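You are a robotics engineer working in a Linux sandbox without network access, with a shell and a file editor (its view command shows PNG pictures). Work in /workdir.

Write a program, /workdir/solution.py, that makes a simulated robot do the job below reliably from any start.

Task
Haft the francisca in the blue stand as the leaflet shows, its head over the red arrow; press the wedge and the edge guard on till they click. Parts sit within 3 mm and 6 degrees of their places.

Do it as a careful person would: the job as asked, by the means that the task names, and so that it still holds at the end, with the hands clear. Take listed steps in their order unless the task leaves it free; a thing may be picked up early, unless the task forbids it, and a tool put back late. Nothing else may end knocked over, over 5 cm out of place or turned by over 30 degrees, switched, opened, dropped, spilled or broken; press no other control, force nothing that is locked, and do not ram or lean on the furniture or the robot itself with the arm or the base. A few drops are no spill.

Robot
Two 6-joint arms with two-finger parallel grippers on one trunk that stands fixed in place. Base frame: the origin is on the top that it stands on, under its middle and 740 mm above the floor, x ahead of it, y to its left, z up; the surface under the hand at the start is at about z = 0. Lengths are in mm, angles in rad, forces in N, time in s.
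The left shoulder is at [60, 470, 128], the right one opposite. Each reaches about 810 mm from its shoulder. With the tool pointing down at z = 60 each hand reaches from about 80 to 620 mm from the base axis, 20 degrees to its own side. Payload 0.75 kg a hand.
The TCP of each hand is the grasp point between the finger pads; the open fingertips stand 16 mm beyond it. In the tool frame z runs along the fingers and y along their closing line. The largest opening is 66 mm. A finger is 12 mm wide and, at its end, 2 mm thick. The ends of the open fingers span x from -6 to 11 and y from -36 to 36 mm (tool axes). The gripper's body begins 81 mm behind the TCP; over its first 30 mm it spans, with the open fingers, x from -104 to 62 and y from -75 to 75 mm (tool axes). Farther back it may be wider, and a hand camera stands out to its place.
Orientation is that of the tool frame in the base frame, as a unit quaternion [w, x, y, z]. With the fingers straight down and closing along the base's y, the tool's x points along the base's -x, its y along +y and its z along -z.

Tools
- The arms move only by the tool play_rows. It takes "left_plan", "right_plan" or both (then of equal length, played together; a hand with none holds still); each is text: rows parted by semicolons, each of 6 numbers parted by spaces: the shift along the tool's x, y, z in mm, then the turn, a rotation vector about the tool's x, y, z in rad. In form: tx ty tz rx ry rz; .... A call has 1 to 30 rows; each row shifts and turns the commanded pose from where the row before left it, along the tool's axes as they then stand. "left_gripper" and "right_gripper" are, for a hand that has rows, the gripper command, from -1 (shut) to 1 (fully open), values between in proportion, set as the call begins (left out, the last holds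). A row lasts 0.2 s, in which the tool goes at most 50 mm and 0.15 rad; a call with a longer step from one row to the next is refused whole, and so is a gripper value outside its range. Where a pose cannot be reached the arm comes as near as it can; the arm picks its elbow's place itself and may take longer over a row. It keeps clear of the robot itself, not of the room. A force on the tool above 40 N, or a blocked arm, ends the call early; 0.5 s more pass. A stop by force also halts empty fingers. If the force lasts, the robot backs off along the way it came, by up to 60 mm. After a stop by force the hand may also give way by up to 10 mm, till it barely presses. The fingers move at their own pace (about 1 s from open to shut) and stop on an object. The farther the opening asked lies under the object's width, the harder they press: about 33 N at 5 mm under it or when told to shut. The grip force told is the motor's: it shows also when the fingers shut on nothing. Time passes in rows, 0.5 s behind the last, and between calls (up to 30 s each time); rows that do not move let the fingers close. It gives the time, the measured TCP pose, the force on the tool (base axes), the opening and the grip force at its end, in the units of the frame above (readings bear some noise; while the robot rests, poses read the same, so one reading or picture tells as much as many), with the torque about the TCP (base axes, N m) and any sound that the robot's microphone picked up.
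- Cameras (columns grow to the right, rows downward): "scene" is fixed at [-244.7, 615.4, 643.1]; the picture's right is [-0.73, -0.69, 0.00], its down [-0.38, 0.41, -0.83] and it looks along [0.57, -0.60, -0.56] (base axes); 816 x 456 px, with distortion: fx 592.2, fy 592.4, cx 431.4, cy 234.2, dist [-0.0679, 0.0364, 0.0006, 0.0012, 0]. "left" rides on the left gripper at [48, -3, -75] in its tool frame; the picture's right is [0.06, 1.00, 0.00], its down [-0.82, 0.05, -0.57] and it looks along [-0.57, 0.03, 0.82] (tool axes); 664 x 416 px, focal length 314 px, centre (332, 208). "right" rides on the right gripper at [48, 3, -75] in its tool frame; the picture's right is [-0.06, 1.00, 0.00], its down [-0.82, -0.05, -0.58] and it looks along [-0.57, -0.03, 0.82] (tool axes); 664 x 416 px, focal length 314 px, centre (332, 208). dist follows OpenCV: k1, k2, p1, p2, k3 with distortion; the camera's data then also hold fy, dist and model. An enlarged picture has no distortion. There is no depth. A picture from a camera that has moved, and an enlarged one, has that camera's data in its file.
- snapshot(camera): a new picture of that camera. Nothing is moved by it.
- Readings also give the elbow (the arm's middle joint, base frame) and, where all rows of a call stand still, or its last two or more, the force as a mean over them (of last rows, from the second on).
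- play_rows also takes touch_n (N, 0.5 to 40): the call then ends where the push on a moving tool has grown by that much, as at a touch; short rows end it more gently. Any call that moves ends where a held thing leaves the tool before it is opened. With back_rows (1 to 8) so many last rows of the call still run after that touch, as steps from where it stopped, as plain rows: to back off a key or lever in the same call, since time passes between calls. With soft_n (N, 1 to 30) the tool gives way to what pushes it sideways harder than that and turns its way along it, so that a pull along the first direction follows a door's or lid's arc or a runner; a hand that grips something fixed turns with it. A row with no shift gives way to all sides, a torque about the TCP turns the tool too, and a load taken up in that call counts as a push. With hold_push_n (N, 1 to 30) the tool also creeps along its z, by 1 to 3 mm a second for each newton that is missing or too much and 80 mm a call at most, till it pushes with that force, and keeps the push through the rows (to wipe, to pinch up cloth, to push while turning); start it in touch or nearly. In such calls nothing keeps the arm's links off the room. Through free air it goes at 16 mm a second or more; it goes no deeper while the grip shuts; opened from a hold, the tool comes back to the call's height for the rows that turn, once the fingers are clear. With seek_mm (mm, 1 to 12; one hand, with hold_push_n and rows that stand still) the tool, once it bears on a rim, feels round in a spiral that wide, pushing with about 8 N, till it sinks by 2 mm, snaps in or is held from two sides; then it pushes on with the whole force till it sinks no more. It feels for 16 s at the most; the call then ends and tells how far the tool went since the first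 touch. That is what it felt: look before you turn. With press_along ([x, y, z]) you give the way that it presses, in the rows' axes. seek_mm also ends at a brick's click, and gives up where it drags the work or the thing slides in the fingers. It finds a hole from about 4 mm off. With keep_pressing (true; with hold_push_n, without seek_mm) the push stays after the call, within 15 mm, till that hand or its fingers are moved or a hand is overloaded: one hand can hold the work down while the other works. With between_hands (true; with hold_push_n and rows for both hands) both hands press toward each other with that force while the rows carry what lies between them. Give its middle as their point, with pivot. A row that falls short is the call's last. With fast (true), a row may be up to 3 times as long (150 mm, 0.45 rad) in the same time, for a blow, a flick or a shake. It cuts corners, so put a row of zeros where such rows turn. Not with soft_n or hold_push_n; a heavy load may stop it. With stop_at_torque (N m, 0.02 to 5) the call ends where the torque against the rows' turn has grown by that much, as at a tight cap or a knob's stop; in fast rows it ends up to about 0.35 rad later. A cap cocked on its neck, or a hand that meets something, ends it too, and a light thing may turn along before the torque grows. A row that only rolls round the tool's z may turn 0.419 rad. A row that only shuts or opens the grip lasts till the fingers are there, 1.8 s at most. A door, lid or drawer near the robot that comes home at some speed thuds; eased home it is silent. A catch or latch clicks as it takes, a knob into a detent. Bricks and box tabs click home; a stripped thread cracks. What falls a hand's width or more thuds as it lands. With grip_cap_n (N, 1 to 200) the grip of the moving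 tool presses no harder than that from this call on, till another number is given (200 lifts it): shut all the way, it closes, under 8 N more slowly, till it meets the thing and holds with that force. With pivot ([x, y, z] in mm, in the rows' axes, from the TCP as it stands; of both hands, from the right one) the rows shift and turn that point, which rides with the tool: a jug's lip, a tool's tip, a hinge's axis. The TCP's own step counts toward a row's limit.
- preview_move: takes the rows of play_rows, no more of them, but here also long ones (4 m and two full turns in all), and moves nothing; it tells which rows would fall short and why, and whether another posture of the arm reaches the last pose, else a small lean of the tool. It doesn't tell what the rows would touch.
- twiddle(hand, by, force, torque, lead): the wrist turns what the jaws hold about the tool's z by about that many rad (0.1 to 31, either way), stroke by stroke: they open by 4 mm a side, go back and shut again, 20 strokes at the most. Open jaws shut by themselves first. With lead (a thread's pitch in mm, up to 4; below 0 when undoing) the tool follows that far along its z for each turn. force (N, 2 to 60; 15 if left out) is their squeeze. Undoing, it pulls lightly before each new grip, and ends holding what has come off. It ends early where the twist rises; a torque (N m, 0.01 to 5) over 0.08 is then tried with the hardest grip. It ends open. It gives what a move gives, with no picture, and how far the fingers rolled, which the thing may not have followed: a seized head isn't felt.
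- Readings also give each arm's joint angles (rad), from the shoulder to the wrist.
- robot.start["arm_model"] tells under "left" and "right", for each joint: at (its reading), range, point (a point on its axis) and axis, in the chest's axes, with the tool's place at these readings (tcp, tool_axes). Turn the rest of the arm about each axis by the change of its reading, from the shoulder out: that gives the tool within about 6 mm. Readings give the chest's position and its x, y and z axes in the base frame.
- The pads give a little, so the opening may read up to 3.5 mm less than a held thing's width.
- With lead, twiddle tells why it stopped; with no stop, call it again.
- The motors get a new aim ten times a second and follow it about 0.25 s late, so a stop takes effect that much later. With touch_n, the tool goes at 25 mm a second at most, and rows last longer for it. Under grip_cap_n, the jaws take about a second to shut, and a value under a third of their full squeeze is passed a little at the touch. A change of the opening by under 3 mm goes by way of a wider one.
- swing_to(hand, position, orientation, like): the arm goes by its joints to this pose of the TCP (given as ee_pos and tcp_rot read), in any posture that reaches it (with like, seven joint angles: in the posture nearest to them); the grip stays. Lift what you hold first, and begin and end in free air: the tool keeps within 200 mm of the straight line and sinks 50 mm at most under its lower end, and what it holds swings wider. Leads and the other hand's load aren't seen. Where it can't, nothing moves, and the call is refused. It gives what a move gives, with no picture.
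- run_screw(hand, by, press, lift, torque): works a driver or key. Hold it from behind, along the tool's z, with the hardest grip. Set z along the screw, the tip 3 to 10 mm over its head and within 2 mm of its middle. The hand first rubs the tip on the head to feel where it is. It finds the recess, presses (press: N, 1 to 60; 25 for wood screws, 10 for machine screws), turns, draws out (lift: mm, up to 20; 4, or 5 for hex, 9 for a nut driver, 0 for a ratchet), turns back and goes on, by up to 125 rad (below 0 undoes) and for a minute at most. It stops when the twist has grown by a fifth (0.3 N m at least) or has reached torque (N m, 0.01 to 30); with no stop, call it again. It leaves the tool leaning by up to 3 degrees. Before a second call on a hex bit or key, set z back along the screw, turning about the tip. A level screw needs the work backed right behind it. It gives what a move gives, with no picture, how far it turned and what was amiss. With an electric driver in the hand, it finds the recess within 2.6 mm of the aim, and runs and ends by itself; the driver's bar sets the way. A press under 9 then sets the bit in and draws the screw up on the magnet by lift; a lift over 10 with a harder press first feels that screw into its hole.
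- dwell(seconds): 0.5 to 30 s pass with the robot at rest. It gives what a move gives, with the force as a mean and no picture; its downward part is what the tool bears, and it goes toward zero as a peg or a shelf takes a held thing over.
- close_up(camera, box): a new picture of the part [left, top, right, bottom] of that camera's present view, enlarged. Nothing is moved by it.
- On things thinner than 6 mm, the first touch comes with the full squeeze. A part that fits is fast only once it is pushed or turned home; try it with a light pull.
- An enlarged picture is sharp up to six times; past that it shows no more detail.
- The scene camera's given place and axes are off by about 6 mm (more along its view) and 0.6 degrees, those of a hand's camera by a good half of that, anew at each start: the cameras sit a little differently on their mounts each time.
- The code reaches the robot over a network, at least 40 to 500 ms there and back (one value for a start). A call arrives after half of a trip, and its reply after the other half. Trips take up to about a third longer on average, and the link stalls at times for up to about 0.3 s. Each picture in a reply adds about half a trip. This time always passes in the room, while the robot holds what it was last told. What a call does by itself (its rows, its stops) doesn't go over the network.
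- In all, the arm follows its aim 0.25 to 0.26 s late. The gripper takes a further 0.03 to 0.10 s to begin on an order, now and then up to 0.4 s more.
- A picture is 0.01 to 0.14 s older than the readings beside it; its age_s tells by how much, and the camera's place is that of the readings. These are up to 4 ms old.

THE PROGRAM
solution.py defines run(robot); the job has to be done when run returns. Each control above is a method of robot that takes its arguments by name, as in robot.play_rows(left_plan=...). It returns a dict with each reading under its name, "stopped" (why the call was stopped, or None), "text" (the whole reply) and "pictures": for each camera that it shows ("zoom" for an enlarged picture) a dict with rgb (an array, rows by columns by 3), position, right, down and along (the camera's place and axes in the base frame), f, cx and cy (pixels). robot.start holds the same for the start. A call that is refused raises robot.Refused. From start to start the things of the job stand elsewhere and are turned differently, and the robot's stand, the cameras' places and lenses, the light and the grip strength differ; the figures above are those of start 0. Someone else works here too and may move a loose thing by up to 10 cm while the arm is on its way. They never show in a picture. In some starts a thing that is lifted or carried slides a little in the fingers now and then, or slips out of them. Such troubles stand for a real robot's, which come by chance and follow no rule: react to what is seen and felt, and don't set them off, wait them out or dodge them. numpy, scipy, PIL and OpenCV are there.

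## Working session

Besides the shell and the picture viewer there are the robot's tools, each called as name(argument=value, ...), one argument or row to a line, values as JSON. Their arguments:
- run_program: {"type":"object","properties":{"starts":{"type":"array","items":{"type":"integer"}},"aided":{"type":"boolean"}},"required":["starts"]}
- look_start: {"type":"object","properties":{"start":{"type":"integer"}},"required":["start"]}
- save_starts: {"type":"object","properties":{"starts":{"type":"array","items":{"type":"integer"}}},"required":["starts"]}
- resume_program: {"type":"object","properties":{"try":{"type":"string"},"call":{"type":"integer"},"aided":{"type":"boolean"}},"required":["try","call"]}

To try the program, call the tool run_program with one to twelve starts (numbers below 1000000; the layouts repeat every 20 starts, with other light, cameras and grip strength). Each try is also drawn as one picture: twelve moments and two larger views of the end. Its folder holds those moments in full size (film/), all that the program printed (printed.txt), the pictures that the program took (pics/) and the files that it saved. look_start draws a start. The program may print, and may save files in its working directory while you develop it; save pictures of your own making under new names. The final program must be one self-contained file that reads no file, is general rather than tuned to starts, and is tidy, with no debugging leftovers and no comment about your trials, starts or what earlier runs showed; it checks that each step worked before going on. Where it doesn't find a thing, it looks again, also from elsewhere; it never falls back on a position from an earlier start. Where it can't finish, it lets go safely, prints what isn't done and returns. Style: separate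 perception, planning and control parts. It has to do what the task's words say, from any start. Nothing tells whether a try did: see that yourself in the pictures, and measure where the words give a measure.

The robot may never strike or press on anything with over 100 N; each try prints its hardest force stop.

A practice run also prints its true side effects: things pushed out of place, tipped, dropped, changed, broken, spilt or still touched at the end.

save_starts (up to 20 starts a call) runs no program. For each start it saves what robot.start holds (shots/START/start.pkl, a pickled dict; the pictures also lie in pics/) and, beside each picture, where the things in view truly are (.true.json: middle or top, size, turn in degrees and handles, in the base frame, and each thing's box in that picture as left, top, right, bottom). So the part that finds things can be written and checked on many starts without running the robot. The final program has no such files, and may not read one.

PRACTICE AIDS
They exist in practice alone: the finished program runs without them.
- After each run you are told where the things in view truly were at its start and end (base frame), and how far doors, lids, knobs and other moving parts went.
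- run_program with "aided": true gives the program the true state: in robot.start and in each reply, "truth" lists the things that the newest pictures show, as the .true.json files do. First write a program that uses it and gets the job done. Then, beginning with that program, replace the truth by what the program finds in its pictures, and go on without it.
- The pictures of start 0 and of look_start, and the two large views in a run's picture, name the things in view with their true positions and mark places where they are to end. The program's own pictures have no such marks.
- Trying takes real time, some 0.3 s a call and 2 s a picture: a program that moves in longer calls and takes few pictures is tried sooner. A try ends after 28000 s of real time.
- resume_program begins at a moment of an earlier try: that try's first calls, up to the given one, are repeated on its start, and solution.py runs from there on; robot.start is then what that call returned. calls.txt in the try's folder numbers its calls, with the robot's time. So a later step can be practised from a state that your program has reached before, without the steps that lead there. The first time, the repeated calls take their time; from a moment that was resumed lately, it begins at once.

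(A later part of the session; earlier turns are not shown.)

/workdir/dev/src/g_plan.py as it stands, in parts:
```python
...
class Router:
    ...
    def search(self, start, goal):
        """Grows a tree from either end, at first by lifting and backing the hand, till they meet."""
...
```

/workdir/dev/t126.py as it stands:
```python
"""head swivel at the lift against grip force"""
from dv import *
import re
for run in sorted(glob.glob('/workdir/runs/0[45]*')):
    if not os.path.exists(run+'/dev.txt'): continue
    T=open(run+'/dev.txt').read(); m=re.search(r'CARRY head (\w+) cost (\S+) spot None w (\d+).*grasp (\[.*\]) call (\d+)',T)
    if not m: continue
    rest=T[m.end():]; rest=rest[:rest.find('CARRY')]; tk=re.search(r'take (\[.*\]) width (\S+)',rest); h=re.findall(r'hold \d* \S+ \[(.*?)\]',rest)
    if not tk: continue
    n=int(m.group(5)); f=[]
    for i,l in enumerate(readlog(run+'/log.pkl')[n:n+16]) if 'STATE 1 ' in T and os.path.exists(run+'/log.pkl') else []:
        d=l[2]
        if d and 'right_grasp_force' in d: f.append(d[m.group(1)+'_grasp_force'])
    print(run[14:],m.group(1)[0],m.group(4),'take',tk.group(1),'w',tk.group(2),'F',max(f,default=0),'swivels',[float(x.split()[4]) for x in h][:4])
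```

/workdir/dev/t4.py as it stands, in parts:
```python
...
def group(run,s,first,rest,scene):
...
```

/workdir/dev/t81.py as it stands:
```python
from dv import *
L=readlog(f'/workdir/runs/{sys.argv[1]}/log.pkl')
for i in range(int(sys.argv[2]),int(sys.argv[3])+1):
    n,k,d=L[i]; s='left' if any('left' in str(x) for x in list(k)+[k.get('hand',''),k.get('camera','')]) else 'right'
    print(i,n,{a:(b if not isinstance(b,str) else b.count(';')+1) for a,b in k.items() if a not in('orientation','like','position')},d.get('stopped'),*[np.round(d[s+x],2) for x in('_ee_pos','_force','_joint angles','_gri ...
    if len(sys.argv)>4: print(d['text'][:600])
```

```bash
cd /workdir/dev; for s in 282 239; do grep -n -B8 -A25 "TROUBLE" /workdir/runs/058_start$s/dev.txt | cut -c1-190; done
```

```text
6-  locate left True [ -0.9 -10.6   0.4   2.   -2.4   1. ]
7-  travel left [147. 114. 214.] err 0.3 call 18
8-  locate left True [ 0.  -1.6  0.6 -0.4  0.1  0.3]
9-  travel left [322. 266. 185.] err 0.9 call 23
10-  locate left True [ 3.   0.4 -2.9 -0.6 -0.2 -0.2]
11-  travel left [278. 269. 262.] err 0.3 call 28
12-  locate left True [-0.3 -0.1 -0.1  0.   0.   0. ]
13-  travel left [426. 407. 351.] err 1.8 call 32
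14:  !! TROUBLE the right arm finds no clear way call 32
15-  travel right [150.  48. 209.] err 2.5 call 33
16-  locate right True [-0.5 -6.8 -2.1 -1.2  3.6  0. ]
17-  travel right [ 325. -102.  180.] err 2.6 call 36
18-  locate right True [-0.4  2.   1.  -0.3 -0.3  0.1]
19-  travel right [ 286. -113.  255.] err 0.5 call 38
20-  locate right True [-1.5 -1.3 -0.1 -0.2  0.1 -0.1]
21-  identify 7 [318. 168.  26.] 4 True
22-  identify 6 [216. 254.  11.] 4 True
23-  identify 6 [254.  88.  16.] 4 True
24-  identify 7 [265.  34.  21.] 4 True
25-  travel right [ 282. -344.  151.] err 1.5 call 40
26-  locate right True [-0.2  1.2 -1.9 -0.   0.1 -0. ]
27-  identify 8 [ 150. -270.   16.] 2 True
28- found 
29-    ring [255.3  90.4  15.6] E[1.3 1.4 3.6] y0 t17/17 
30-    grip [320.  169.1  20.2] E[1.  1.1 1.2] y-0 t84/84 
31-    ring [213.7 252.5   7. ] E[ 0.7 -0.5  0. ] y0 t0/0 
32-    collar [268.5  36.3  21.2] E[ 1.5  0.3 -0.8] y0 t1/0 
33-    guard [ 147.1 -264.1   13.4] E[ 0.1  0.9 -0.5] y-1 t0/0 stand [316.3  80.4  -0. ] call 42
34-  travel right [ 424. -407.  350.] err 1.7 call 43
35-CARRY haft left cost 0.8 spot None w 30 open 52 back 50 grasp [ -0.   -5.1 154.7] call 44 t None
36-  travel left [186.  45.  80.] err 1.9 call 46
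37-   fit 1 haft [0.81] E[1.2 2.  0.8] y0 t90/90 L 1.12 arm 1.1/0.1
38-   fit 2 haft [0.82] E[ 1.5  1.7 -0.1] y-0 t90/90 L 1.13 arm 0.5/0.1
39-  take [1.4 0.2 2.2 0.2 0.4 0.2] width 28.3
--
172-  inspect True short -0.0 off 0.6 turn 1.2 twists [ 0.4 -1.5 -0.7 -0.7 -1.1]
173-STATE 6 call 251
174-CARRY head right cost 2.3 spot None w 13 open 35 back 50 grasp [60.2  0.  41.1] call 251 t None
175-  travel left [422. 406. 350.] err 2.4 call 252
176-  travel right [ 352. -272.  110.] err 2.4 call 256
177-   fit 35 head [0.51] E[ 1.  -4.6  1.5] y-1 t1/91 L 0.39 arm 0.4/0.1
178-  locate right True [-0.1  0.2  0.2  0.  -0.1 -0. ]
179-   fit 36 head [0.51] E[ 0.9 -4.6  1.5] y-1 t1/91 L 0.39 arm 0.1/0.0
180:  !! TROUBLE the head is not where it was thought to be call 257
181-STATE 7 call 257
182-  travel right [ 424. -406.  347.] err 2.8 call 258
183-  travel right [ 179. -137.  221.] err 3.1 call 261
184-  locate right True [-0.8  0.   0.7  0.  -0.   0.1]
185-  travel right [ 489. -325.  174.] err 2.5 call 265
186-  locate right True [-0.4  0.1  0.7  0.1 -0.  -0. ]
187-  identify 4 [ 356. -213.   61.] 2 False
188- found 
189-    guard [ 147.1 -264.1   13.4] E[ 0.1  0.9 -0.5] y-1 t0/0 stand [316.3  80.4  -0. ] call 267
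190-CARRY head right cost 2.3 spot None w 13 open 35 back 50 grasp [65.1  0.  36.2] call 267 t None
191-  travel right [ 348. -276.  106.] err 2.3 call 270
192-   fit 37 head [0.64] E[ 0.8 -0.7  1.5] y-1 t1/91 L 0.80 arm 1.7/0.1
193-   fit 38 head [0.76] E[ 0.9 -0.   0.5] y-1 t1/91 L 0.95 arm 0.4/0.1
194-  take [-0.7 -0.5  0.5  0.1  0.1 -0.1] width 13.5
195-   hold 39 0.91 [ 1.  -0.1 -2.4  0.5 -1.4 -0.4] 13.5 E[ 0.9  1.8 -0.5] y-89 t2/90
196-  travel right [317.  15. 336.] err 1.0 call 280
197-  travel left [218.  76. 301.] err 2.3 call 281
198-  locate left False [-0. -0.  0.  0.  0.  0.]
199-   hold  0.68 [ 1.8 -0.2  1.4 -0.3 -0.5  0.1] 13.5 E[0.9 0.4 0.5] y-3 t0/91
200-   fit 40 head [0.62 0.49 0.6 ] E[ 1.4 -0.4  0.8] y-2 t0/91 haft [0.81 0.61 0.  ] E[ 1.4 -0.1  0.4] y0 t0/0 L 0.71 arm 1.0/0.2 1.3/0.2
201-   blind None [(167, 34), (125, 149), (245, 0)]
202-  measure gate 50.7 short 72.1 off 2.8 turn 0.6 lean 0
203-  aligned 6 short 54.0 off 1.0 turn 0.4
204-  LOOSE short 49.1 off 0.8 turn 1.1 -> True short 42.0 off 2.8 turn 0.7
205-  advance 38.7 True short 42.0 off 2.8 turn 0.7 [-5.1 -8.1 -8.5]
6-  locate left True [-10.1  -7.6   0.8  -1.9  -1.    1.2]
7-  travel left [198. 108. 209.] err 1.3 call 17
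8-  locate left True [ 0.9  0.5  0.3 -0.2 -0.2  0.1]
9-  travel left [371. 256. 175.] err 6.0 call 21
10-  locate left True [ 0.5  1.8 -2.2 -0.1 -0.1  0.2]
11-  travel left [325. 264. 257.] err 1.0 call 24
12-  locate left True [ 0.3  0.   0.   0.2  0.  -0. ]
13-  travel left [425. 405. 352.] err 2.1 call 29
14:  !! TROUBLE the right arm finds no clear way call 29
15-  travel right [199.  41. 210.] err 2.1 call 30
16-  locate right True [-0.2  2.4 -2.3  1.  -4.2  3.9]
17-  travel right [ 376. -108.  183.] err 1.5 call 33
18-  locate right True [ 1.  -0.3  1.2  0.1  0.5 -0.1]
19-  travel right [ 335. -109.  209.] err 1.0 call 35
20-  locate right True [ 0.5 -0.6 -1.3 -0.2  0.2  0. ]
21-  identify 7 [334. 233.  26.] 4 True
22-  identify 6 [529. -15.   6.] 4 True
23-  identify 6 [148. 272.   6.] 3 True
24-  identify 8 [ 247. -273.   16.] 2 True
25-  identify 7 [184. 109.   6.] 3 True
26- found 
27-    ring [140.6 285.9   7. ] E[ 1.6 -3.1  0. ] y4 t0/0 
28-    grip [323.2 226.3  54.7] E[ 1.2 -4.7 -0.3] y-1 t0/0 
29-    ring [525.1 -14.5   7. ] E[-3.9 -4.5  0. ] y-0 t0/0 
30-    collar [186.3 109.2  14. ] E[-0.7 -3.8  0. ] y0 t0/0 
31-    guard [ 243.  -298.6    7.4] E[-3.  -3.6 -0.6] y-1 t90/90 stand [365.3  75.2  -0. ] call 36
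32-CARRY guard right cost 4.0 spot [ 120.  -140.    49.2] w 28 open 39 back 50 grasp [-8.1  7.2  0. ] call 36 t None
33-  travel right [ 226. -258.   48.] err 2.1 call 38
34-   fit 1 guard [0.71] E[-3.3 -2.9 -0.7] y-1 t90/90 L 1.04 arm 2.2/0.4
35-   fit 2 guard [0.8] E[-3.4 -2.7 -0.7] y-1 t90/90 L 1.13 arm 0.5/0.2
36-  take [ 0.3  1.  -0.2 -0.5  0.4  0.3] width 26.9
37-   hold 3 1.2 [ 0.7 -0.4  0.9 -0.1 -0.6  0.5] 26.9 E[-4.  -3.6 -1.3] y-1 t90/90
38-  travel right [ 113. -138.   98.] err 1.9 call 47
39-   hold 4 1.17 [ 0.1  0.2  0.  -0.1  0.  -0.3] 27.0 E[ 0.1 -1.5  1. ] y27 t90/90
--
195-  inspect True short -0.3 off 0.6 turn 0.8 twists [-0.6 -0.5 -2.1  0.1 -0.5]
196-STATE 9 call 275
197-CARRY head right cost 2.3 spot None w 13 open 35 back 50 grasp [60.2  0.  41.1] call 275 t None
198-  travel left [421. 405. 354.] err 5.0 call 276
199-  travel right [ 395. -277.  112.] err 2.0 call 280
200-   fit 42 head [0.52] E[-3.3 -9.6  2.2] y-2 t1/91 L 0.37 arm 0.3/0.1
201-  locate right True [-0.  -0.1  0.1  0.   0.1  0. ]
202-   fit 43 head [0.52] E[ -3.4 -11.9   2.5] y-2 t2/91 L 0.37 arm 0.1/0.0
203:  !! TROUBLE the head is not where it was thought to be call 281
204-STATE 10 call 281
205-  travel right [ 421. -406.  352.] err 4.0 call 282
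206- found 
207-    guard [ 118.7 -139.5   48.6] E[-0.3 -2.5 -0.4] y74 t90/90 stand [365.3  75.2  -0. ] call 284
208-CARRY head right cost 2.3 spot None w 13 open 35 back 50 grasp [65.1  0.  36.2] call 284 t None
209-  travel right [ 397. -279.  107.] err 2.3 call 287
210-   fit 44 head [0.62] E[-3.2 -5.8  0.2] y-2 t1/91 L 0.82 arm 0.3/0.1
211-   fit 45 head [0.79] E[-3.3 -5.7  0.5] y-2 t1/91 L 1.00 arm 0.3/0.1
212-  take [ 1.4  1.5 -0.4 -0.2  0.1 -0.4] width 13.3
213-   hold 46 0.96 [-0.9  1.4  0.1  0.2 -0.3  0. ] 13.3 E[-3.8 -5.8  0.2] y88 t1/90
214-  travel right [364.   9. 339.] err 2.7 call 298
215-  travel left [272.  70. 299.] err 3.3 call 299
216-  locate left False [ 0.  0. -0. -0.  0.  0.]
217-   hold  0.72 [ 1.1 -0.1  0.1 -0.1 -1.2  0.2] 13.3 E[-0.6 -4.4 -0.4] y64 t1/90
218-   fit 47 head [0.7  0.4  0.53] E[-0.4 -4.8  0.2] y64 t1/90 haft [0.42 0.63 0.64] E[-0.7 -4.8  1.1] y0 t0/0 L 0.70 arm 1.0/0.3 0.6/0.0
219-   blind None [(195, 33), (132, 163), (308, 179)]
220-  measure gate 50.7 short 65.9 off 2.8 turn 0.7 lean 0
221-  aligned 8 short 60.1 off 0.3 turn 0.2
222-  advance 38.7 True short 41.6 off 0.3 turn 0.3 [14.2 13.3  1.5]
223-   hold  0.71 [ 0.1 -0.4 -0.4 -0.7 -0.2 -0.2] 13.3 E[-1.2 -5.2  0.7] y-21 t1/90
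224-   fit 48 head [0.61 0.42 0.55] E[-0.6 -5.7  0.5] y-21 t0/90 haft [0.74 0.7  0.73] E[-0.5 -5.2  0.8] y0 t0/0 L 0.70 arm 1.1/0.2 0.9/0.1
225-   blind None [(264, 24), (200, 93), (342, 118)]
226-  measure gate 50.7 short 41.1 off 0.5 turn 0.2 lean 0
227-  advance 23.700000000000003 True short 26.7 off 1.2 turn 0.3 [13.4 13.2  0.7]
228-   hold  0.71 [-0.6 -0.2 -0.8 -0.5  0.  -0.2] 13.3 E[ 1.  -5.1 -0.1] y-9 t1/91
```

```bash
cd /workdir/dev; python t126.py | grep ^058; awk '/CARRY guard/{f=1} f' /workdir/runs/058_start287/dev.txt | grep -v "fit \|blind" | cut -c1-150 | head -90
```

```text
058_start278 r [57.5  0.  30.7] take [ 0.3 -0.2  0.1 -0.2  0.1 -0.2] w 14.5 F 22.7 swivels [-1.1, -1.4, -0.2, 0.1]
058_start281 r [59.5  0.  37.5] take [-1.   0.2 -0.5 -0.2  0.1  0.2] w 14.3 F 28.2 swivels [-0.7, 0.0, 0.2, -0.1]
058_start284 r [56.   0.  28.5] take [-0.3  0.3  0.2  0.2  0.1 -0.1] w 14.1 F 33.2 swivels [-1.6, -0.9, -0.3, -0.1]
058_start287 r [48.9  0.  30.6] take [ 0.4  0.4  0.3  0.1  0.4 -0.3] w 14.3 F 26.8 swivels [-2.0, -0.0, -0.1, -0.6]
058_start295 r [59.5  0.  37.5] take [ 0.7  0.3  0.   0.1 -0.  -0.3] w 14.1 F 29.4 swivels [0.4, 0.3, -0.6, -0.4]
058_start296 r [48.9  0.  30.6] take [-0.1  0.6  0.5  0.2 -0.2  0.4] w 14.2 F 33.5 swivels [-1.5, -0.8, -0.2, -0.4]
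CARRY guard right cost 0.5 spot None w 15 open 37 back 50 grasp [ 0.2  0.  13.7] call 385 t None
  travel left [422. 407. 351.] err 2.7 call 386
  travel right [ 186. -210.   74.] err 0.7 call 389
  take [ 0.4 -0.6  0.  -0.1 -0.   0.2] width 14.1
   hold 59 0.99 [-0.3 -0.7  0.6  0.   0.5  0.1] 14.1 E[-0.3  1.   1. ] y0 t0/0
  travel right [ 214. -203.  254.] err 1.6 call 400
  travel left [147. -77. 296.] err 3.1 call 401
  locate left False [ 0.  0.  0. -0.  0. -0.]
   hold  0.81 [-0.9  0.3 -0.1  1.3 -0.3  0.2] 14.1 E[-0.8  1.2  1.3] y-8 t88/93
  measure gate 19.0 short 32.3 off 2.4 turn 5.5 lean 0
   hold  0.87 [ 0.3 -0.1 -0.4 -0.2 -0.3  0.1] 14.1 E[-0.2  1.   1.3] y-12 t88/92
  measure gate 19.0 short 34.4 off 1.3 turn 0.8 lean 0
  aligned 9 short 27.6 off 0.9 turn 0.5
  advance 10 True short 9.9 off 1.2 turn 0.3 [-2.1 -3.5 -2.6]
  press 6 short -14.1 off 8.3 turn 1.5 [ -3.8 -20.1  -1.3] ['snap']
   hold  0.84 [-0.5  0.2  1.9  0.3 -0.4 -0. ] 14.1 E[-0.5 -1.9 -0.3] y-7 t88/92
  measure gate 19.0 short 35.8 off 6.4 turn 2.2 lean 0
   hold  0.9 [-0.2  0.   0.1 -0.  -0.1  0.1] 14.1 E[0.5 0.4 1.3] y3 t88/92
  measure gate 19.0 short 33.5 off 0.8 turn 0.4 lean 0
  aligned 8 short 33.5 off 0.8 turn 0.4
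  advance 10 True short 10.0 off 1.8 turn 0.3 [-3.5 -5.1 -3.5]
  press 6 short -12.7 off 8.4 turn 1.5 [  3.3 -19.8   6.9] ['snap']
   hold  0.86 [-0.7  0.2  1.9  0.2 -0.4 -0.2] 14.1 E[ 0.6 -1.4  1.2] y8 t89/92
  measure gate 19.0 short 31.2 off 5.3 turn 1.7 lean 0
   hold  0.9 [-0.2  0.1  0.3  0.3 -0.   0.1] 14.1 E[0.1 0.9 0.8] y7 t88/92
  measure gate 19.0 short 34.5 off 1.4 turn 0.2 lean 0
  aligned 9 short 27.6 off 0.7 turn 0.3
  advance 10 True short 10.9 off 1.0 turn 0.3 [-5.2 -4.9 -3.1]
  press 11 short -27.8 off 0.8 turn 0.2 [ -0.9 -29.8   2.8] ['snap']
  !! TROUBLE the guard catches on its way in call 454
  travel left [423. 408. 350.] err 2.6 call 457
  travel right [ 401. -201.   67.] err 1.6 call 459
   hold 66 0.7 [-2.2  0.3  4.9 -1.   5.9  0.4] 13.7 E[ 0.5  1.4 -6.7] y0 t6/5
  press 3 short -1.4 off 3.0 turn 0.9 [-1.6 -2.4 10.8] ['snap']
STATE 10 call 468
CARRY guard right cost 0.0 spot None w 15 open 37 back 50 grasp [2.1 0.  8.5] call 468 t None
  travel right [ 396. -203.   72.] err 2.9 call 470
  take [-0.2 -0.   1.  -0.  -0.1  0. ] width 13.8
   hold 70 1.04 [-0.5 -0.1  1.2  0.1  0.8  0. ] 13.8 E[1.3 1.1 0.8] y-0 t1/0
  travel right [ 225. -196.  252.] err 0.9 call 481
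  travel left [155. -78. 297.] err 2.0 call 482
  locate left False [ 0.  0. -0.  0.  0.  0.]
   hold  0.96 [-2.8  0.8  1.2  4.4 -1.3 -0.1] 13.8 E[ 3.1 -0.4  1.4] y22 t90/91
  measure gate 19.0 short 35.0 off 6.7 turn 4.1 lean 0
   hold  0.95 [-0.3 -0.   0.6 -0.2  0.1 -0.1] 13.8 E[-0.2 -0.4  0.4] y8 t88/92
  measure gate 19.0 short 33.3 off 1.3 turn 0.5 lean 0
  aligned 9 short 27.9 off 1.0 turn 0.1
  advance 10 True short 9.9 off 0.7 turn 0.3 [-3.7 -4.7 -1.8]
  press 2 short -4.7 off 2.2 turn 0.4 [-3.2 -6.4 -0.8] ['snap', 'snap']
  inspect True short 0.3 off 0.5 turn 3.1 twists [-0.1 -1.1 -2.4  2.2 -0.6  2.4  0.5  0.1]
  travel right [ 423. -406.  352.] err 2.1 call 503
  travel left [422. 410. 350.] err 5.2 call 505
```

```bash
cd /workdir/dev; cat ov.py; python ov.py 058_start282 35 37 38; awk '/CARRY guard/{f=1} f' /workdir/runs/058_start287/dev.txt | cut -c1-250 | head -50
```

```text
import sys,glob,cv2,numpy as np
run=glob.glob('/workdir/runs/%s*'%sys.argv[1])[0]
ims=[cv2.imread(glob.glob(run+'/o%03d_*.jpg'%int(k))[0]) for k in sys.argv[2:]]
for k,i in zip(sys.argv[2:],ims): cv2.putText(i,k,(5,20),0,0.7,(0,255,255),2)
W=1400; rows=[]; cur=[]
for i in ims:
    if i.shape[1]>W: i=cv2.resize(i,None,fx=W/i.shape[1],fy=W/i.shape[1],interpolation=cv2.INTER_AREA)
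    if sum(c.shape[1] for c in cur)+i.shape[1]>W: rows.append(cur); cur=[]
    cur.append(i)
rows.append(cur)
out=[]
for r in rows:
    h=max(i.shape[0] for i in r); x=np.hstack([np.pad(i,((0,h-i.shape[0]),(0,0),(0,0))) for i in r]); out.append(np.pad(x,((0,0),(0,W-x.shape[1]),(0,0))))
cv2.imwrite('/workdir/pics/a.png',np.vstack(out))
CARRY guard right cost 0.5 spot None w 15 open 37 back 50 grasp [ 0.2  0.  13.7] call 385 t None
  travel left [422. 407. 351.] err 2.7 call 386
  travel right [ 186. -210.   74.] err 0.7 call 389
   fit 57 guard [0.78] E[-0.3  1.3 -0.5] y1 t0/0 L 1.11 arm 0.7/0.0
   fit 58 guard [0.75] E[-0.3  1.2 -0.5] y1 t0/0 L 1.08 arm 0.3/0.1
  take [ 0.4 -0.6  0.  -0.1 -0.   0.2] width 14.1
   hold 59 0.99 [-0.3 -0.7  0.6  0.   0.5  0.1] 14.1 E[-0.3  1.   1. ] y0 t0/0
  travel right [ 214. -203.  254.] err 1.6 call 400
  travel left [147. -77. 296.] err 3.1 call 401
  locate left False [ 0.  0.  0. -0.  0. -0.]
   hold  0.81 [-0.9  0.3 -0.1  1.3 -0.3  0.2] 14.1 E[-0.8  1.2  1.3] y-8 t88/93
   fit 60 guard [0.54 0.63 0.52] E[0.1 0.8 1.3] y-2 t88/93 head [0.   0.63 0.68] E[-0.6 -0.1  0.7] y6 t2/93 L 0.85 arm 1.1/0.5 0.3/0.1
   blind None [(119, 0), (338, 193), (123, 101)]
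  measure gate 19.0 short 32.3 off 2.4 turn 5.5 lean 0
   hold  0.87 [ 0.3 -0.1 -0.4 -0.2 -0.3  0.1] 14.1 E[-0.2  1.   1.3] y-12 t88/92
   fit 61 guard [0.55 0.65 0.47] E[-0.1  0.6  1.4] y-4 t88/92 head [0.95 0.62 0.67] E[-0.7 -0.2  0.8] y6 t2/93 L 0.83 arm 0.3/0.1 0.1/0.0
   blind None [(119, 0), (350, 185), (116, 98)]
  measure gate 19.0 short 34.4 off 1.3 turn 0.8 lean 0
  aligned 9 short 27.6 off 0.9 turn 0.5
  advance 10 True short 9.9 off 1.2 turn 0.3 [-2.1 -3.5 -2.6]
  press 6 short -14.1 off 8.3 turn 1.5 [ -3.8 -20.1  -1.3] ['snap']
   hold  0.84 [-0.5  0.2  1.9  0.3 -0.4 -0. ] 14.1 E[-0.5 -1.9 -0.3] y-7 t88/92
   fit 62 guard [0.56 0.66 0.48] E[0.1 0.8 1. ] y-3 t88/92 head [0.33 0.61 0.68] E[ 0.1 -0.4 -0.1] y-9 t2/92 L 0.84 arm 2.3/0.3 2.3/0.3
   blind None [(120, 0), (354, 178), (127, 107)]
  measure gate 19.0 short 35.8 off 6.4 turn 2.2 lean 0
   hold  0.9 [-0.2  0.   0.1 -0.  -0.1  0.1] 14.1 E[0.5 0.4 1.3] y3 t88/92
   fit 63 guard [0.53 0.66 0.42] E[0.5 0.5 1.4] y3 t88/92 head [0.96 0.61 0.69] E[-0.2 -0.2 -0. ] y-9 t2/92 L 0.82 arm 0.2/0.1 0.1/0.0
   blind None [(116, 0), (356, 182), (115, 99)]
  measure gate 19.0 short 33.5 off 0.8 turn 0.4 lean 0
  aligned 8 short 33.5 off 0.8 turn 0.4
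  advance 10 True short 10.0 off 1.8 turn 0.3 [-3.5 -5.1 -3.5]
  press 6 short -12.7 off 8.4 turn 1.5 [  3.3 -19.8   6.9] ['snap']
   hold  0.86 [-0.7  0.2  1.9  0.2 -0.4 -0.2] 14.1 E[ 0.6 -1.4  1.2] y8 t89/92
   fit 64 guard [0.55 0.65 0.45] E[0.6 0.7 0.9] y8 t89/92 head [0.44 0.61 0.68] E[ 0.2 -0.   0.8] y-17 t2/93 L 0.83 arm 1.3/0.2 0.7/0.1
   blind None [(121, 0), (347, 181), (133, 116)]
  measure gate 19.0 short 31.2 off 5.3 turn 1.7 lean 0
   hold  0.9 [-0.2  0.1  0.3  0.3 -0.   0.1] 14.1 E[0.1 0.9 0.8] y7 t88/92
   fit 65 guard [0.54 0.66 0.45] E[-0.1  1.   0.8] y5 t88/92 head [0.9  0.62 0.68] E[-0.2  0.1  0.8] y-17 t2/93 L 0.83 arm 0.3/0.1 0.2/0.0
   blind None [(118, 0), (355, 181), (130, 104)]
  measure gate 19.0 short 34.5 off 1.4 turn 0.2 lean 0
  aligned 9 short 27.6 off 0.7 turn 0.3
  advance 10 True short 10.9 off 1.0 turn 0.3 [-5.2 -4.9 -3.1]
  press 11 short -27.8 off 0.8 turn 0.2 [ -0.9 -29.8   2.8] ['snap']
  !! TROUBLE the guard catches on its way in call 454
  travel left [423. 408. 350.] err 2.6 call 457
  travel right [ 401. -201.   67.] err 1.6 call 459
   hold 66 0.7 [-2.2  0.3  4.9 -1.   5.9  0.4] 13.7 E[ 0.5  1.4 -6.7] y0 t6/5
  press 3 short -1.4 off 3.0 turn 0.9 [-1.6 -2.4 10.8] ['snap']
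   fit 67 guard [0.77] E[ 0.5  0.7 -0.3] y-0 t0/0 L 1.10 arm 0.3/0.1
STATE 10 call 468
```

View /workdir/pics/a.png

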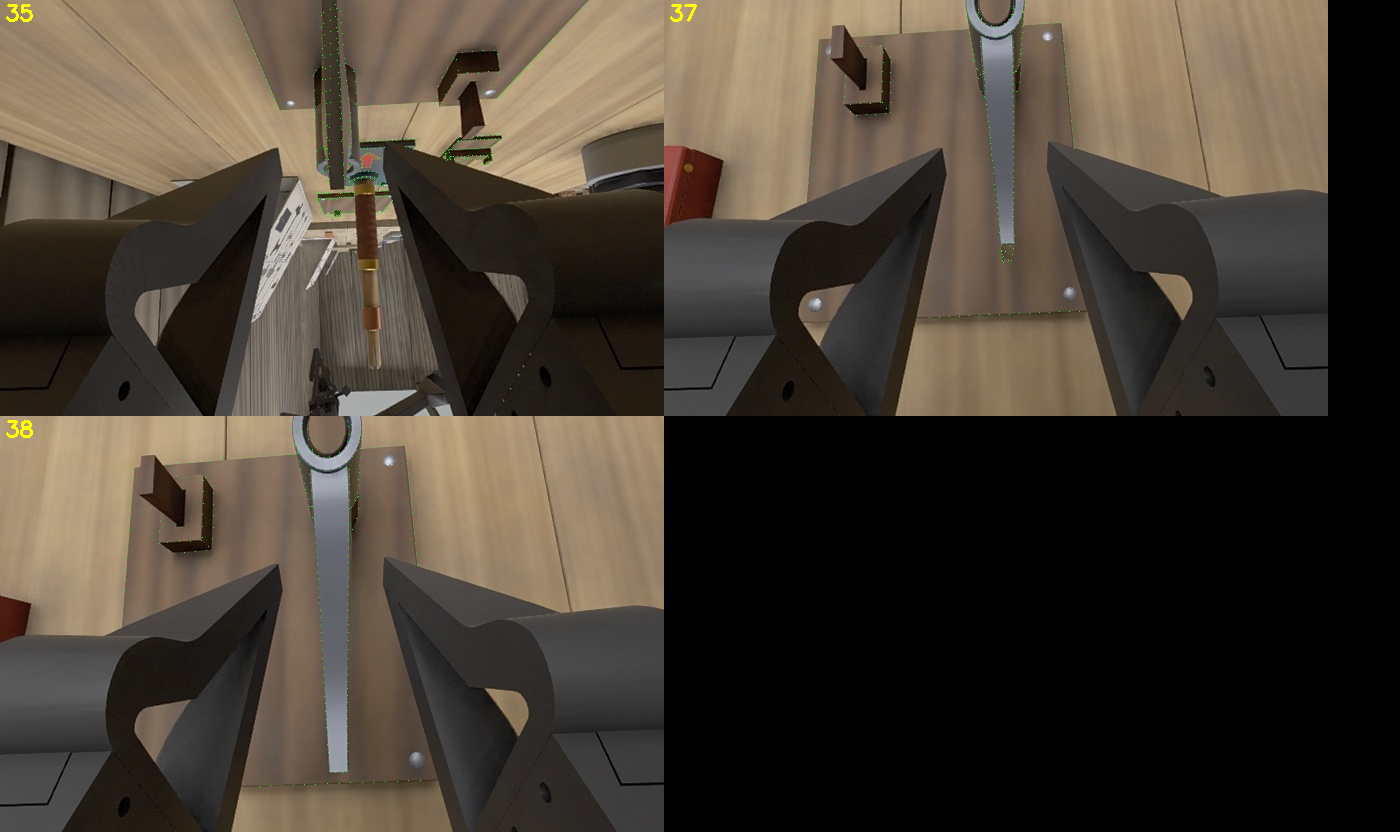

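```bash
cd /workdir/dev; python ov.py 058_start287 61 62 65 72; python t81.py 058_start287 410 420;  python t81.py 058_start287 440 455; python t81.py 058_start287 492 499
```

```text
410 close_up {'camera': 1, 'box': [387, 76, 550, 167]} None
411 play_rows {'right_plan': 4} None [ 209.6 -179.4  243.5] [-3.2 -5.1 -3.4] [ 0.56 -0.47  0.    2.39  1.32  1.02  1.37] 14.1
412 play_rows {'right_plan': 7} None [ 210.1 -161.6  243.3] [-2.1 -3.5 -2.6] [ 0.64 -0.43  0.    2.37  1.34  0.95  1.37] 14.1
413 play_rows {'right_plan': 6} None [ 209.9 -151.1  244.4] [-4.9 -5.  -3.6] [ 0.68 -0.41  0.    2.35  1.35  0.92  1.37] 14.1
414 play_rows {'right_plan': 4} None [ 209.9 -147.4  244.9] [-3.7 -5.8 -3.4] [ 0.69 -0.4   0.    2.34  1.36  0.9   1.37] 14.1
415 play_rows {'right_plan': 3} None [ 209.8 -143.6  244. ] [-4.2 -7.6 -2.7] [ 0.71 -0.4   0.    2.34  1.36  0.88  1.37] 14.1
416 play_rows {'right_plan': 3} None [ 208.8 -140.4  244.6] [-3.5 -6.6 -1.3] [ 0.72 -0.39  0.    2.33  1.37  0.87  1.37] 14.1
417 play_rows {'right_plan': 3} None [ 211.6 -138.2  244.8] [ -4.2 -15.    0.4] [ 0.72 -0.38  0.    2.32  1.37  0.88  1.36] 14.1
418 play_rows {'right_plan': 4} None [ 216.4 -137.5  245.4] [ -3.8 -20.1  -1.3] [ 0.72 -0.38  0.    2.32  1.37  0.85  1.37] 14.1
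419 play_rows {'right_plan': 10} None [ 208.9 -185.5  243.1] [5.3 4.9 0.7] [ 0.55 -0.49  0.    2.4   1.31  1.03  1.36] 14.1
420 snapshot {'camera': 1} None
440 close_up {'camera': 1, 'box': [144, 18, 520, 253]} None
441 close_up {'camera': 1, 'box': [383, 74, 546, 165]} None
442 play_rows {'right_plan': 4} None [ 220.  -178.4  243.9] [-4.2 -4.9 -3.3] [ 0.52 -0.4   0.    2.34  1.3   1.11  1.34] 14.1
443 play_rows {'right_plan': 7} None [ 219.5 -161.6  243.6] [-5.2 -4.9 -3.1] [ 0.59 -0.37  0.    2.31  1.32  1.04  1.35] 14.1
444 play_rows {'right_plan': 6} None [ 218.5 -150.4  244. ] [-4.5 -5.5 -2.5] [ 0.63 -0.35  0.    2.29  1.33  1.    1.36] 14.1
445 play_rows {'right_plan': 3} None [ 218.3 -146.5  244.6] [-3.5 -5.9 -1.2] [ 0.64 -0.34  0.    2.29  1.34  1.    1.35] 14.1
446 play_rows {'right_plan': 4} None [ 219.  -142.9  244.9] [-3.3 -7.1 -2. ] [ 0.66 -0.33  0.    2.28  1.34  0.99  1.37] 14.1
447 play_rows {'right_plan': 4} None [ 217.4 -139.8  244.1] [-1.7 -5.   1.4] [ 0.67 -0.33  0.    2.28  1.35  0.98  1.35] 14.1
448 play_rows {'right_plan': 4} None [ 221.1 -138.2  244.5] [ -2.  -11.8  -1.9] [ 0.67 -0.32  0.    2.27  1.34  0.96  1.36] 14.1
449 play_rows {'right_plan': 4} None [ 222.2 -136.9  245.8] [ -3.9 -18.6   1.3] [ 0.68 -0.32  0.    2.26  1.34  0.96  1.36] 14.1
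450 play_rows {'right_plan': 4} None [ 222.5 -135.6  246. ] [ -4.1 -27.    1. ] [ 0.68 -0.32  0.    2.26  1.35  0.96  1.36] 14.1
451 play_rows {'right_plan': 4} None [ 222.2 -133.9  245.9] [ -1.  -30.2   0.8] [ 0.68 -0.32  0.    2.26  1.35  0.95  1.36] 13.7
452 play_rows {'right_plan': 4} None [ 220.3 -130.3  245.9] [ -1.  -29.    2.2] [ 0.7  -0.31  0.    2.25  1.35  0.95  1.36] 13.7
453 play_rows {'right_plan': 5} None [ 217.6 -126.8  245.6] [  4.3 -25.2   8.1] [ 0.71 -0.3   0.    2.25  1.36  0.93  1.36] 13.7
454 play_rows {'right_plan': 5} None [ 215.3 -122.9  244.9] [ -0.9 -29.8   2.8] [ 0.73 -0.3   0.    2.25  1.36  0.92  1.36] 13.7
455 play_rows {'right_plan': 1, 'right_gripper': -1.0} None [ 215.1 -122.7  245. ] [ -0.3 -29.7   3.3] [ 0.73 -0.3   0.    2.25  1.36  0.92  1.36] 13.7
492 play_rows {'right_plan': 4} None [ 211.6 -169.6  238. ] [-3.7 -3.8 -1.1] [ 0.53 -0.36  0.    2.47  1.61  1.14  1.05] 13.8
493 play_rows {'right_plan': 7} None [ 211.4 -151.6  238.4] [-3.7 -4.7 -1.8] [ 0.61 -0.32  0.    2.44  1.66  1.08  1.04] 13.8
494 play_rows {'right_plan': 6} None [ 211.3 -140.9  239.3] [-4.7 -5.6 -2.1] [ 0.65 -0.3   0.    2.42  1.68  1.04  1.03] 13.8
495 play_rows {'right_plan': 3} None [ 212.5 -136.8  240.1] [-3.2 -6.4 -0.8] [ 0.66 -0.29  0.    2.41  1.7   1.03  1.03] 13.8
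496 play_rows {'right_plan': 5} None [ 208.7 -142.2  239.9] [ 9.9  6.9 -0.6] [ 0.67 -0.34  0.    2.46  1.73  0.98  1.03] 13.9
497 play_rows {'right_plan': 3} None [ 209.  -142.3  239.8] [ 0.3  2.6 -3.3] [ 0.67 -0.34  0.    2.46  1.73  0.98  1.03] 13.9
498 play_rows {'right_plan': 1, 'right_gripper': -0.24545454545454548} None [ 209.1 -142.3  239.8] [ 4.4  2.1 -4. ] [ 0.67 -0.34  0.    2.46  1.72  0.98  1.04] 24.7
499 play_rows {'right_plan': 7} None [ 212.6 -192.5  247.4] [4.6 4.2 0.1] [ 0.45 -0.45  0.    2.51  1.57  1.16  1.12] 24.7
```

View /workdir/pics/a.png

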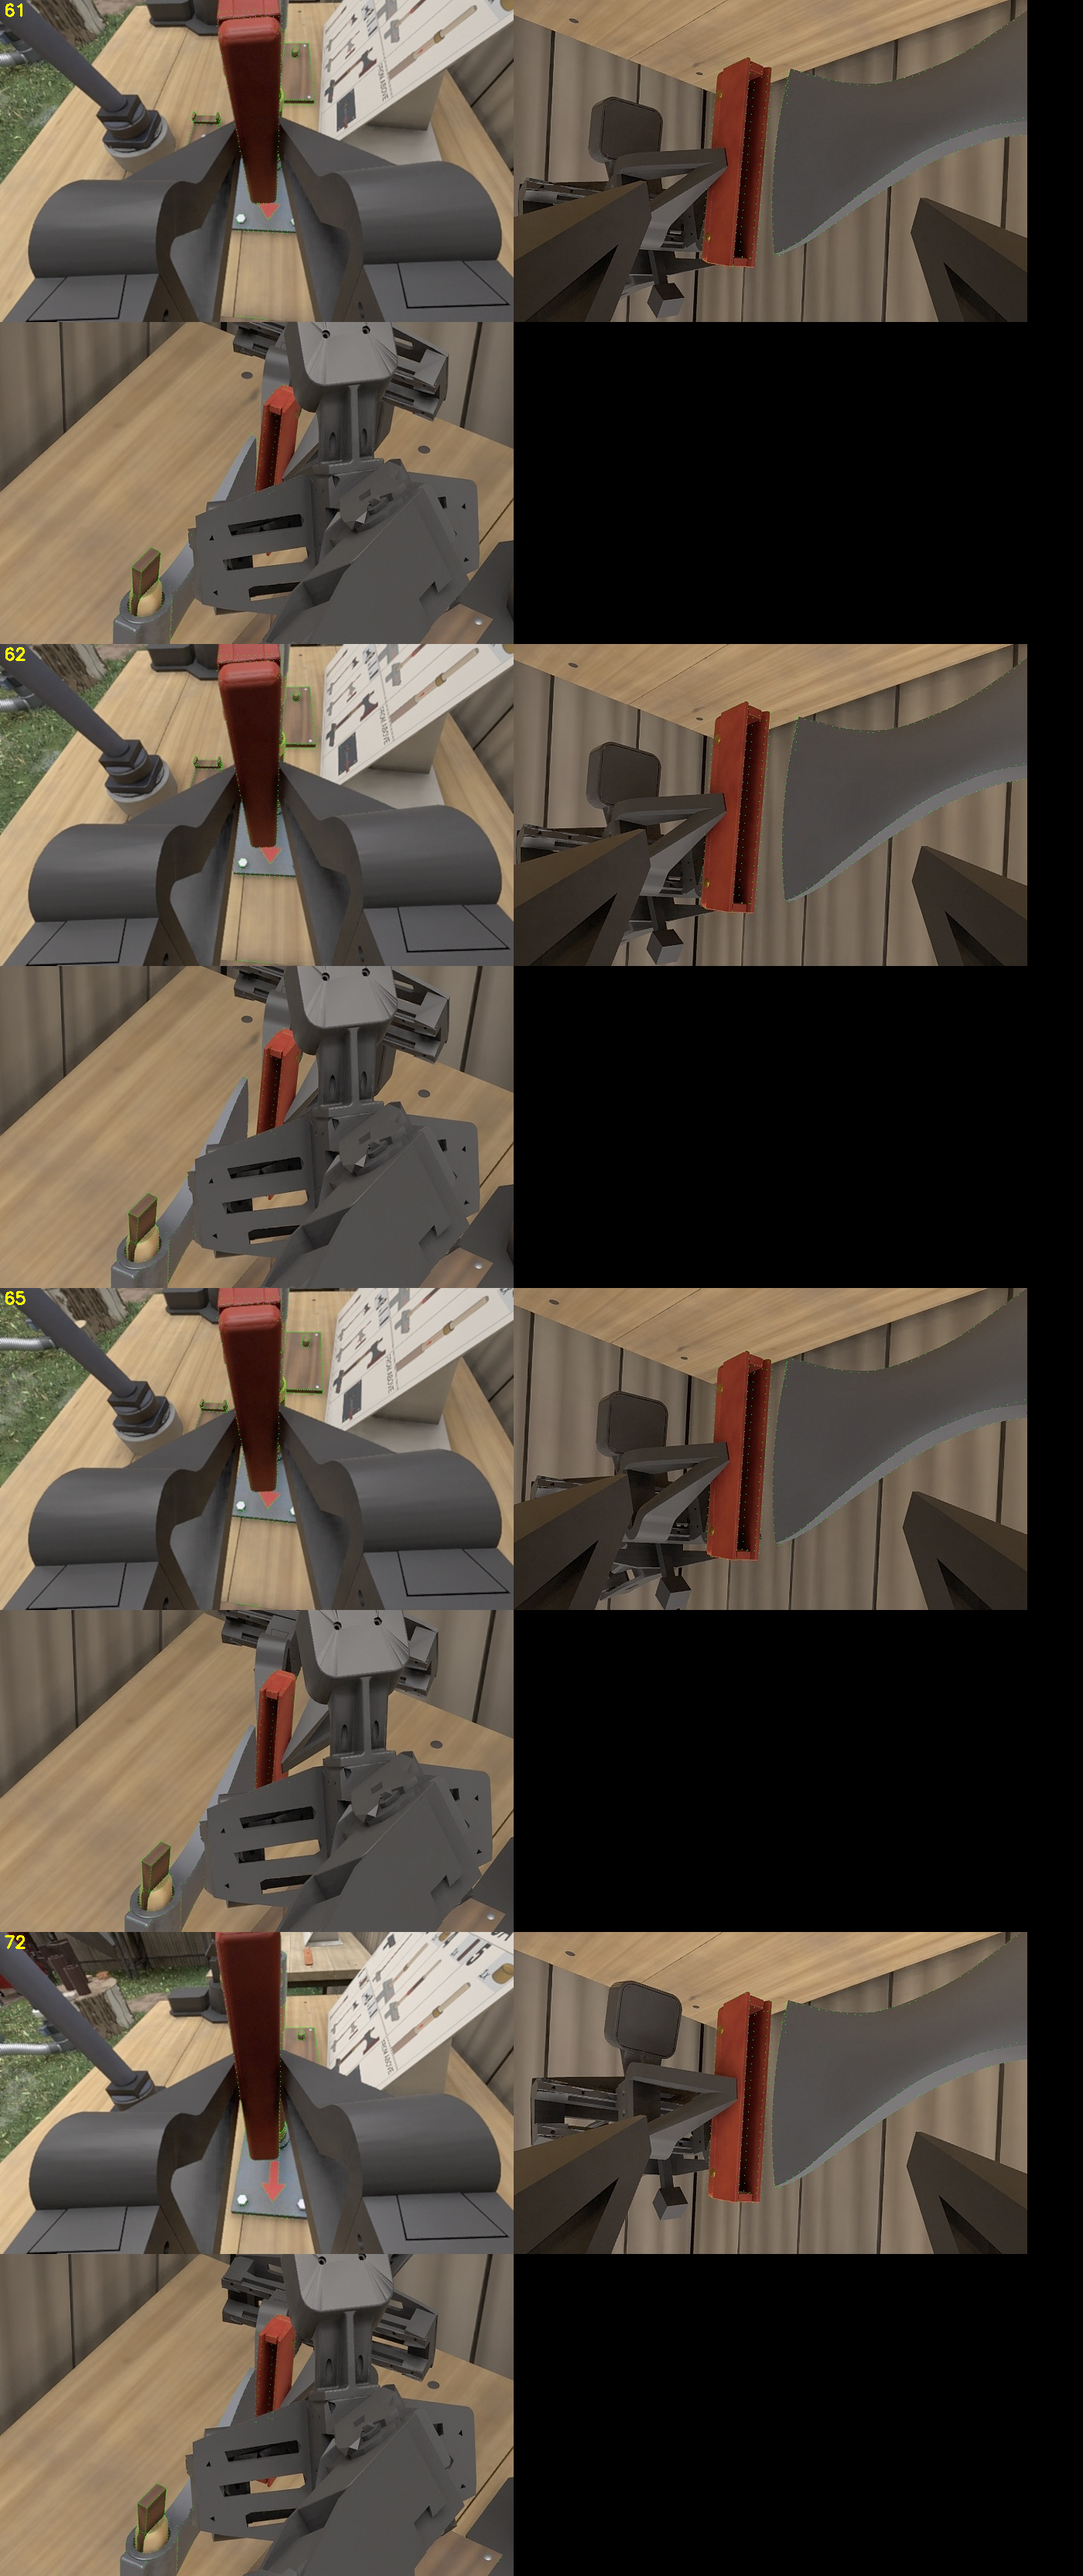

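```bash
cd /workdir/dev; cat > t132.py <<'E'
import glob,re
for d in sorted(glob.glob('/workdir/runs/05[2-9]*')):
    try: L=open(d+'/dev.txt').read().split('\n')
    except: continue
    on=False; out=[]
    for l in L:
        if l.startswith('CARRY'):
            on=l.startswith('CARRY guard') and 'spot None' in l
            if on: out.append('G'+l.split()[2][0]+re.search(r'grasp (\[.*?\])',l).group(1).replace('  ',' '))
        if on and l.startswith('  press') :
            m=re.match(r'  press (\d+) short (\S+) off (\S+) turn (\S+) \[(.*?)\] (.*)',l)
            out.append('(%s s%s o%s F%s %d)'%(m[1],m[2],m[3],m[5].split()[1],m[6].count('snap')))
    print(d[-12:],' '.join(out))
E
python t132.py; grep -n "guard" src/c_models.py src/e_world.py
```

```text
052_start240 Gr[-4.8 0.  7.3] (2 s-4.8 o0.8 F-6. 2)
052_start241 
052_start242 
052_start243 Gr[-2.1 0. 13.5] (2 s-4.3 o1.3 F-6.7 2)
052_start244 Gr[4.8 0. 7.3] (2 s-4.0 o1.5 F-7. 2)
052_start245 
052_start246 Gr[2.1 0. 8.5] (5 s-11.4 o6.9 F-12. 2)
052_start247 Gr[ 0.2 0. 13.7] (2 s-5.7 o0.6 F-7.7 2)
052_start248 Gr[2.1 0. 8.5] (2 s-4.9 o2.0 F-7.4 2)
052_start249 Gr[-7.5 0.  4.5] (4 s-9.5 o3.6 F-10.8 2)
052_start250 Gr[-8.1 0.  8.2] Gr[-6.2 0. 11.1] (2 s-4.6 o1.1 F-5.5 2)
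052_start251 Gr[24.8 0. 12.3] (3 s-6.9 o1.5 F-11.4 2)
053_start251 
054_start251 
055_start241 Gr[3.5 0. 8. ] (3 s-5.3 o2.3 F-7.4 2)
055_start242 Gr[-6.2 0.  6.1] (3 s-7.6 o2.4 F-7.9 2)
055_start245 Gr[-6.2 0.  6.1] (3 s-6.8 o3.0 F-8.3 2)
055_start252 Gr[2.1 0. 8.5] (2 s-3.8 o1.4 F-7.2 2)
055_start253 Gr[2.1 0. 8.5] (2 s-4.9 o0.8 F-3.9 2)
055_start257 
055_start258 Gr[ 2.1 0. 13.5] (3 s-6.3 o2.6 F-7.7 2)
055_start259 Gr[-3.2 0.  8.1] (3 s-1.5 o1.5 F-2. 1) Gr[-3.2 0.  8.1] (3 s-5.8 o2.8 F-11.1 2)
056_start257 Gr[-6.2 0.  6.1] (5 s-11.0 o5.2 F-13.7 2)
056_start261 Gr[2.1 0. 8.5] (3 s-6.3 o4.3 F-6.7 2)
056_start262 Gr[-6.2 0.  6.1] (2 s-4.3 o1.5 F-8.2 2)
056_start271 Gr[-24.8  0.  12.3] (3 s-7.7 o3.7 F-8.6 2)
056_start274 Gr[-6.2 0.  6.1] (5 s-10.6 o4.2 F-6.7 2)
056_start275 
056_start276 Gr[3.5 0. 8. ] (2 s-2.6 o3.9 F-6.6 2)
056_start279 Gr[-4.7 0.  7.4] (3 s-5.3 o1.9 F-10.9 2)
057_start260 Gr[-4.8 0.  7.3] (2 s-4.3 o1.6 F-6.9 2)
057_start263 Gr[-2.1 0. 13.5] (2 s-5.9 o1.2 F-7.6 2)
057_start264 Gr[4.8 0. 7.3] (3 s-7.2 o1.9 F-8.2 2)
057_start267 Gr[-3.5 0.  8. ] (4 s-10.1 o1.8 F-15.6 2)
057_start270 Gr[-8.1 0.  8.2] (3 s-7.0 o1.5 F-9.8 2)
057_start275 Gr[3.5 0. 8. ] (3 s-7.7 o1.9 F-8.9 2)
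057_start278 
057_start299 Gr[-8.1 0.  8.2] Gr[-4.7 0.  7.4] (3 s-6.1 o2.3 F-10.9 2)
058_start239 Gr[-4.7 0.  7.4] (3 s-6.8 o2.8 F-12.4 2)
058_start278 Gr[2.1 0. 8.5] (3 s-6.1 o2.0 F-8.1 2)
058_start281 Gr[3.5 0. 8. ] (3 s-6.0 o2.6 F-6.9 2)
058_start282 Gr[-6.2 0.  6.1] (3 s-6.3 o2.2 F-10.2 2)
058_start284 Gr[4.8 0. 7.3] (3 s-7.5 o3.1 F-9. 2)
058_start287 Gr[ 0.2 0. 13.7] (6 s-14.1 o8.3 F-20.1 1) (6 s-12.7 o8.4 F-19.8 1) (11 s-27.8 o0.8 F-29.8 1) (3 s-1.4 o3.0 F-2.4 1) Gr[2.1 0. 8.5] (2 s-4.7 o2.2 F-6.4 2)
058_start295 Gr[3.5 0. 8. ] (3 s-7.8 o2.3 F-9.1 2)
058_start296 Gr[2.1 0. 8.5] (2 s-5.3 o0.9 F-8.3 2)
src/c_models.py:52:def guard_mesh():
src/c_models.py:78:    "guard": guard_mesh(),
src/c_models.py:133:    "guard": [Solid(-49, 49, -7.4, 7.4, -13.7, 13.7)],
src/c_models.py:135:TUBES, CLICKING = ("ring", "grip", "collar"), ("wedge", "guard")
src/c_models.py:139:              "head": HALF_TURNS[:1], "wedge": HALF_TURNS[:2], "guard": HALF_TURNS[:2]}
src/e_world.py:193:    return [haft, *sleeves, collar, head, wedge, Part("guard", head, pose((116, 0, 39), rot_y(np.pi / 2)), [19.0], X)]
```

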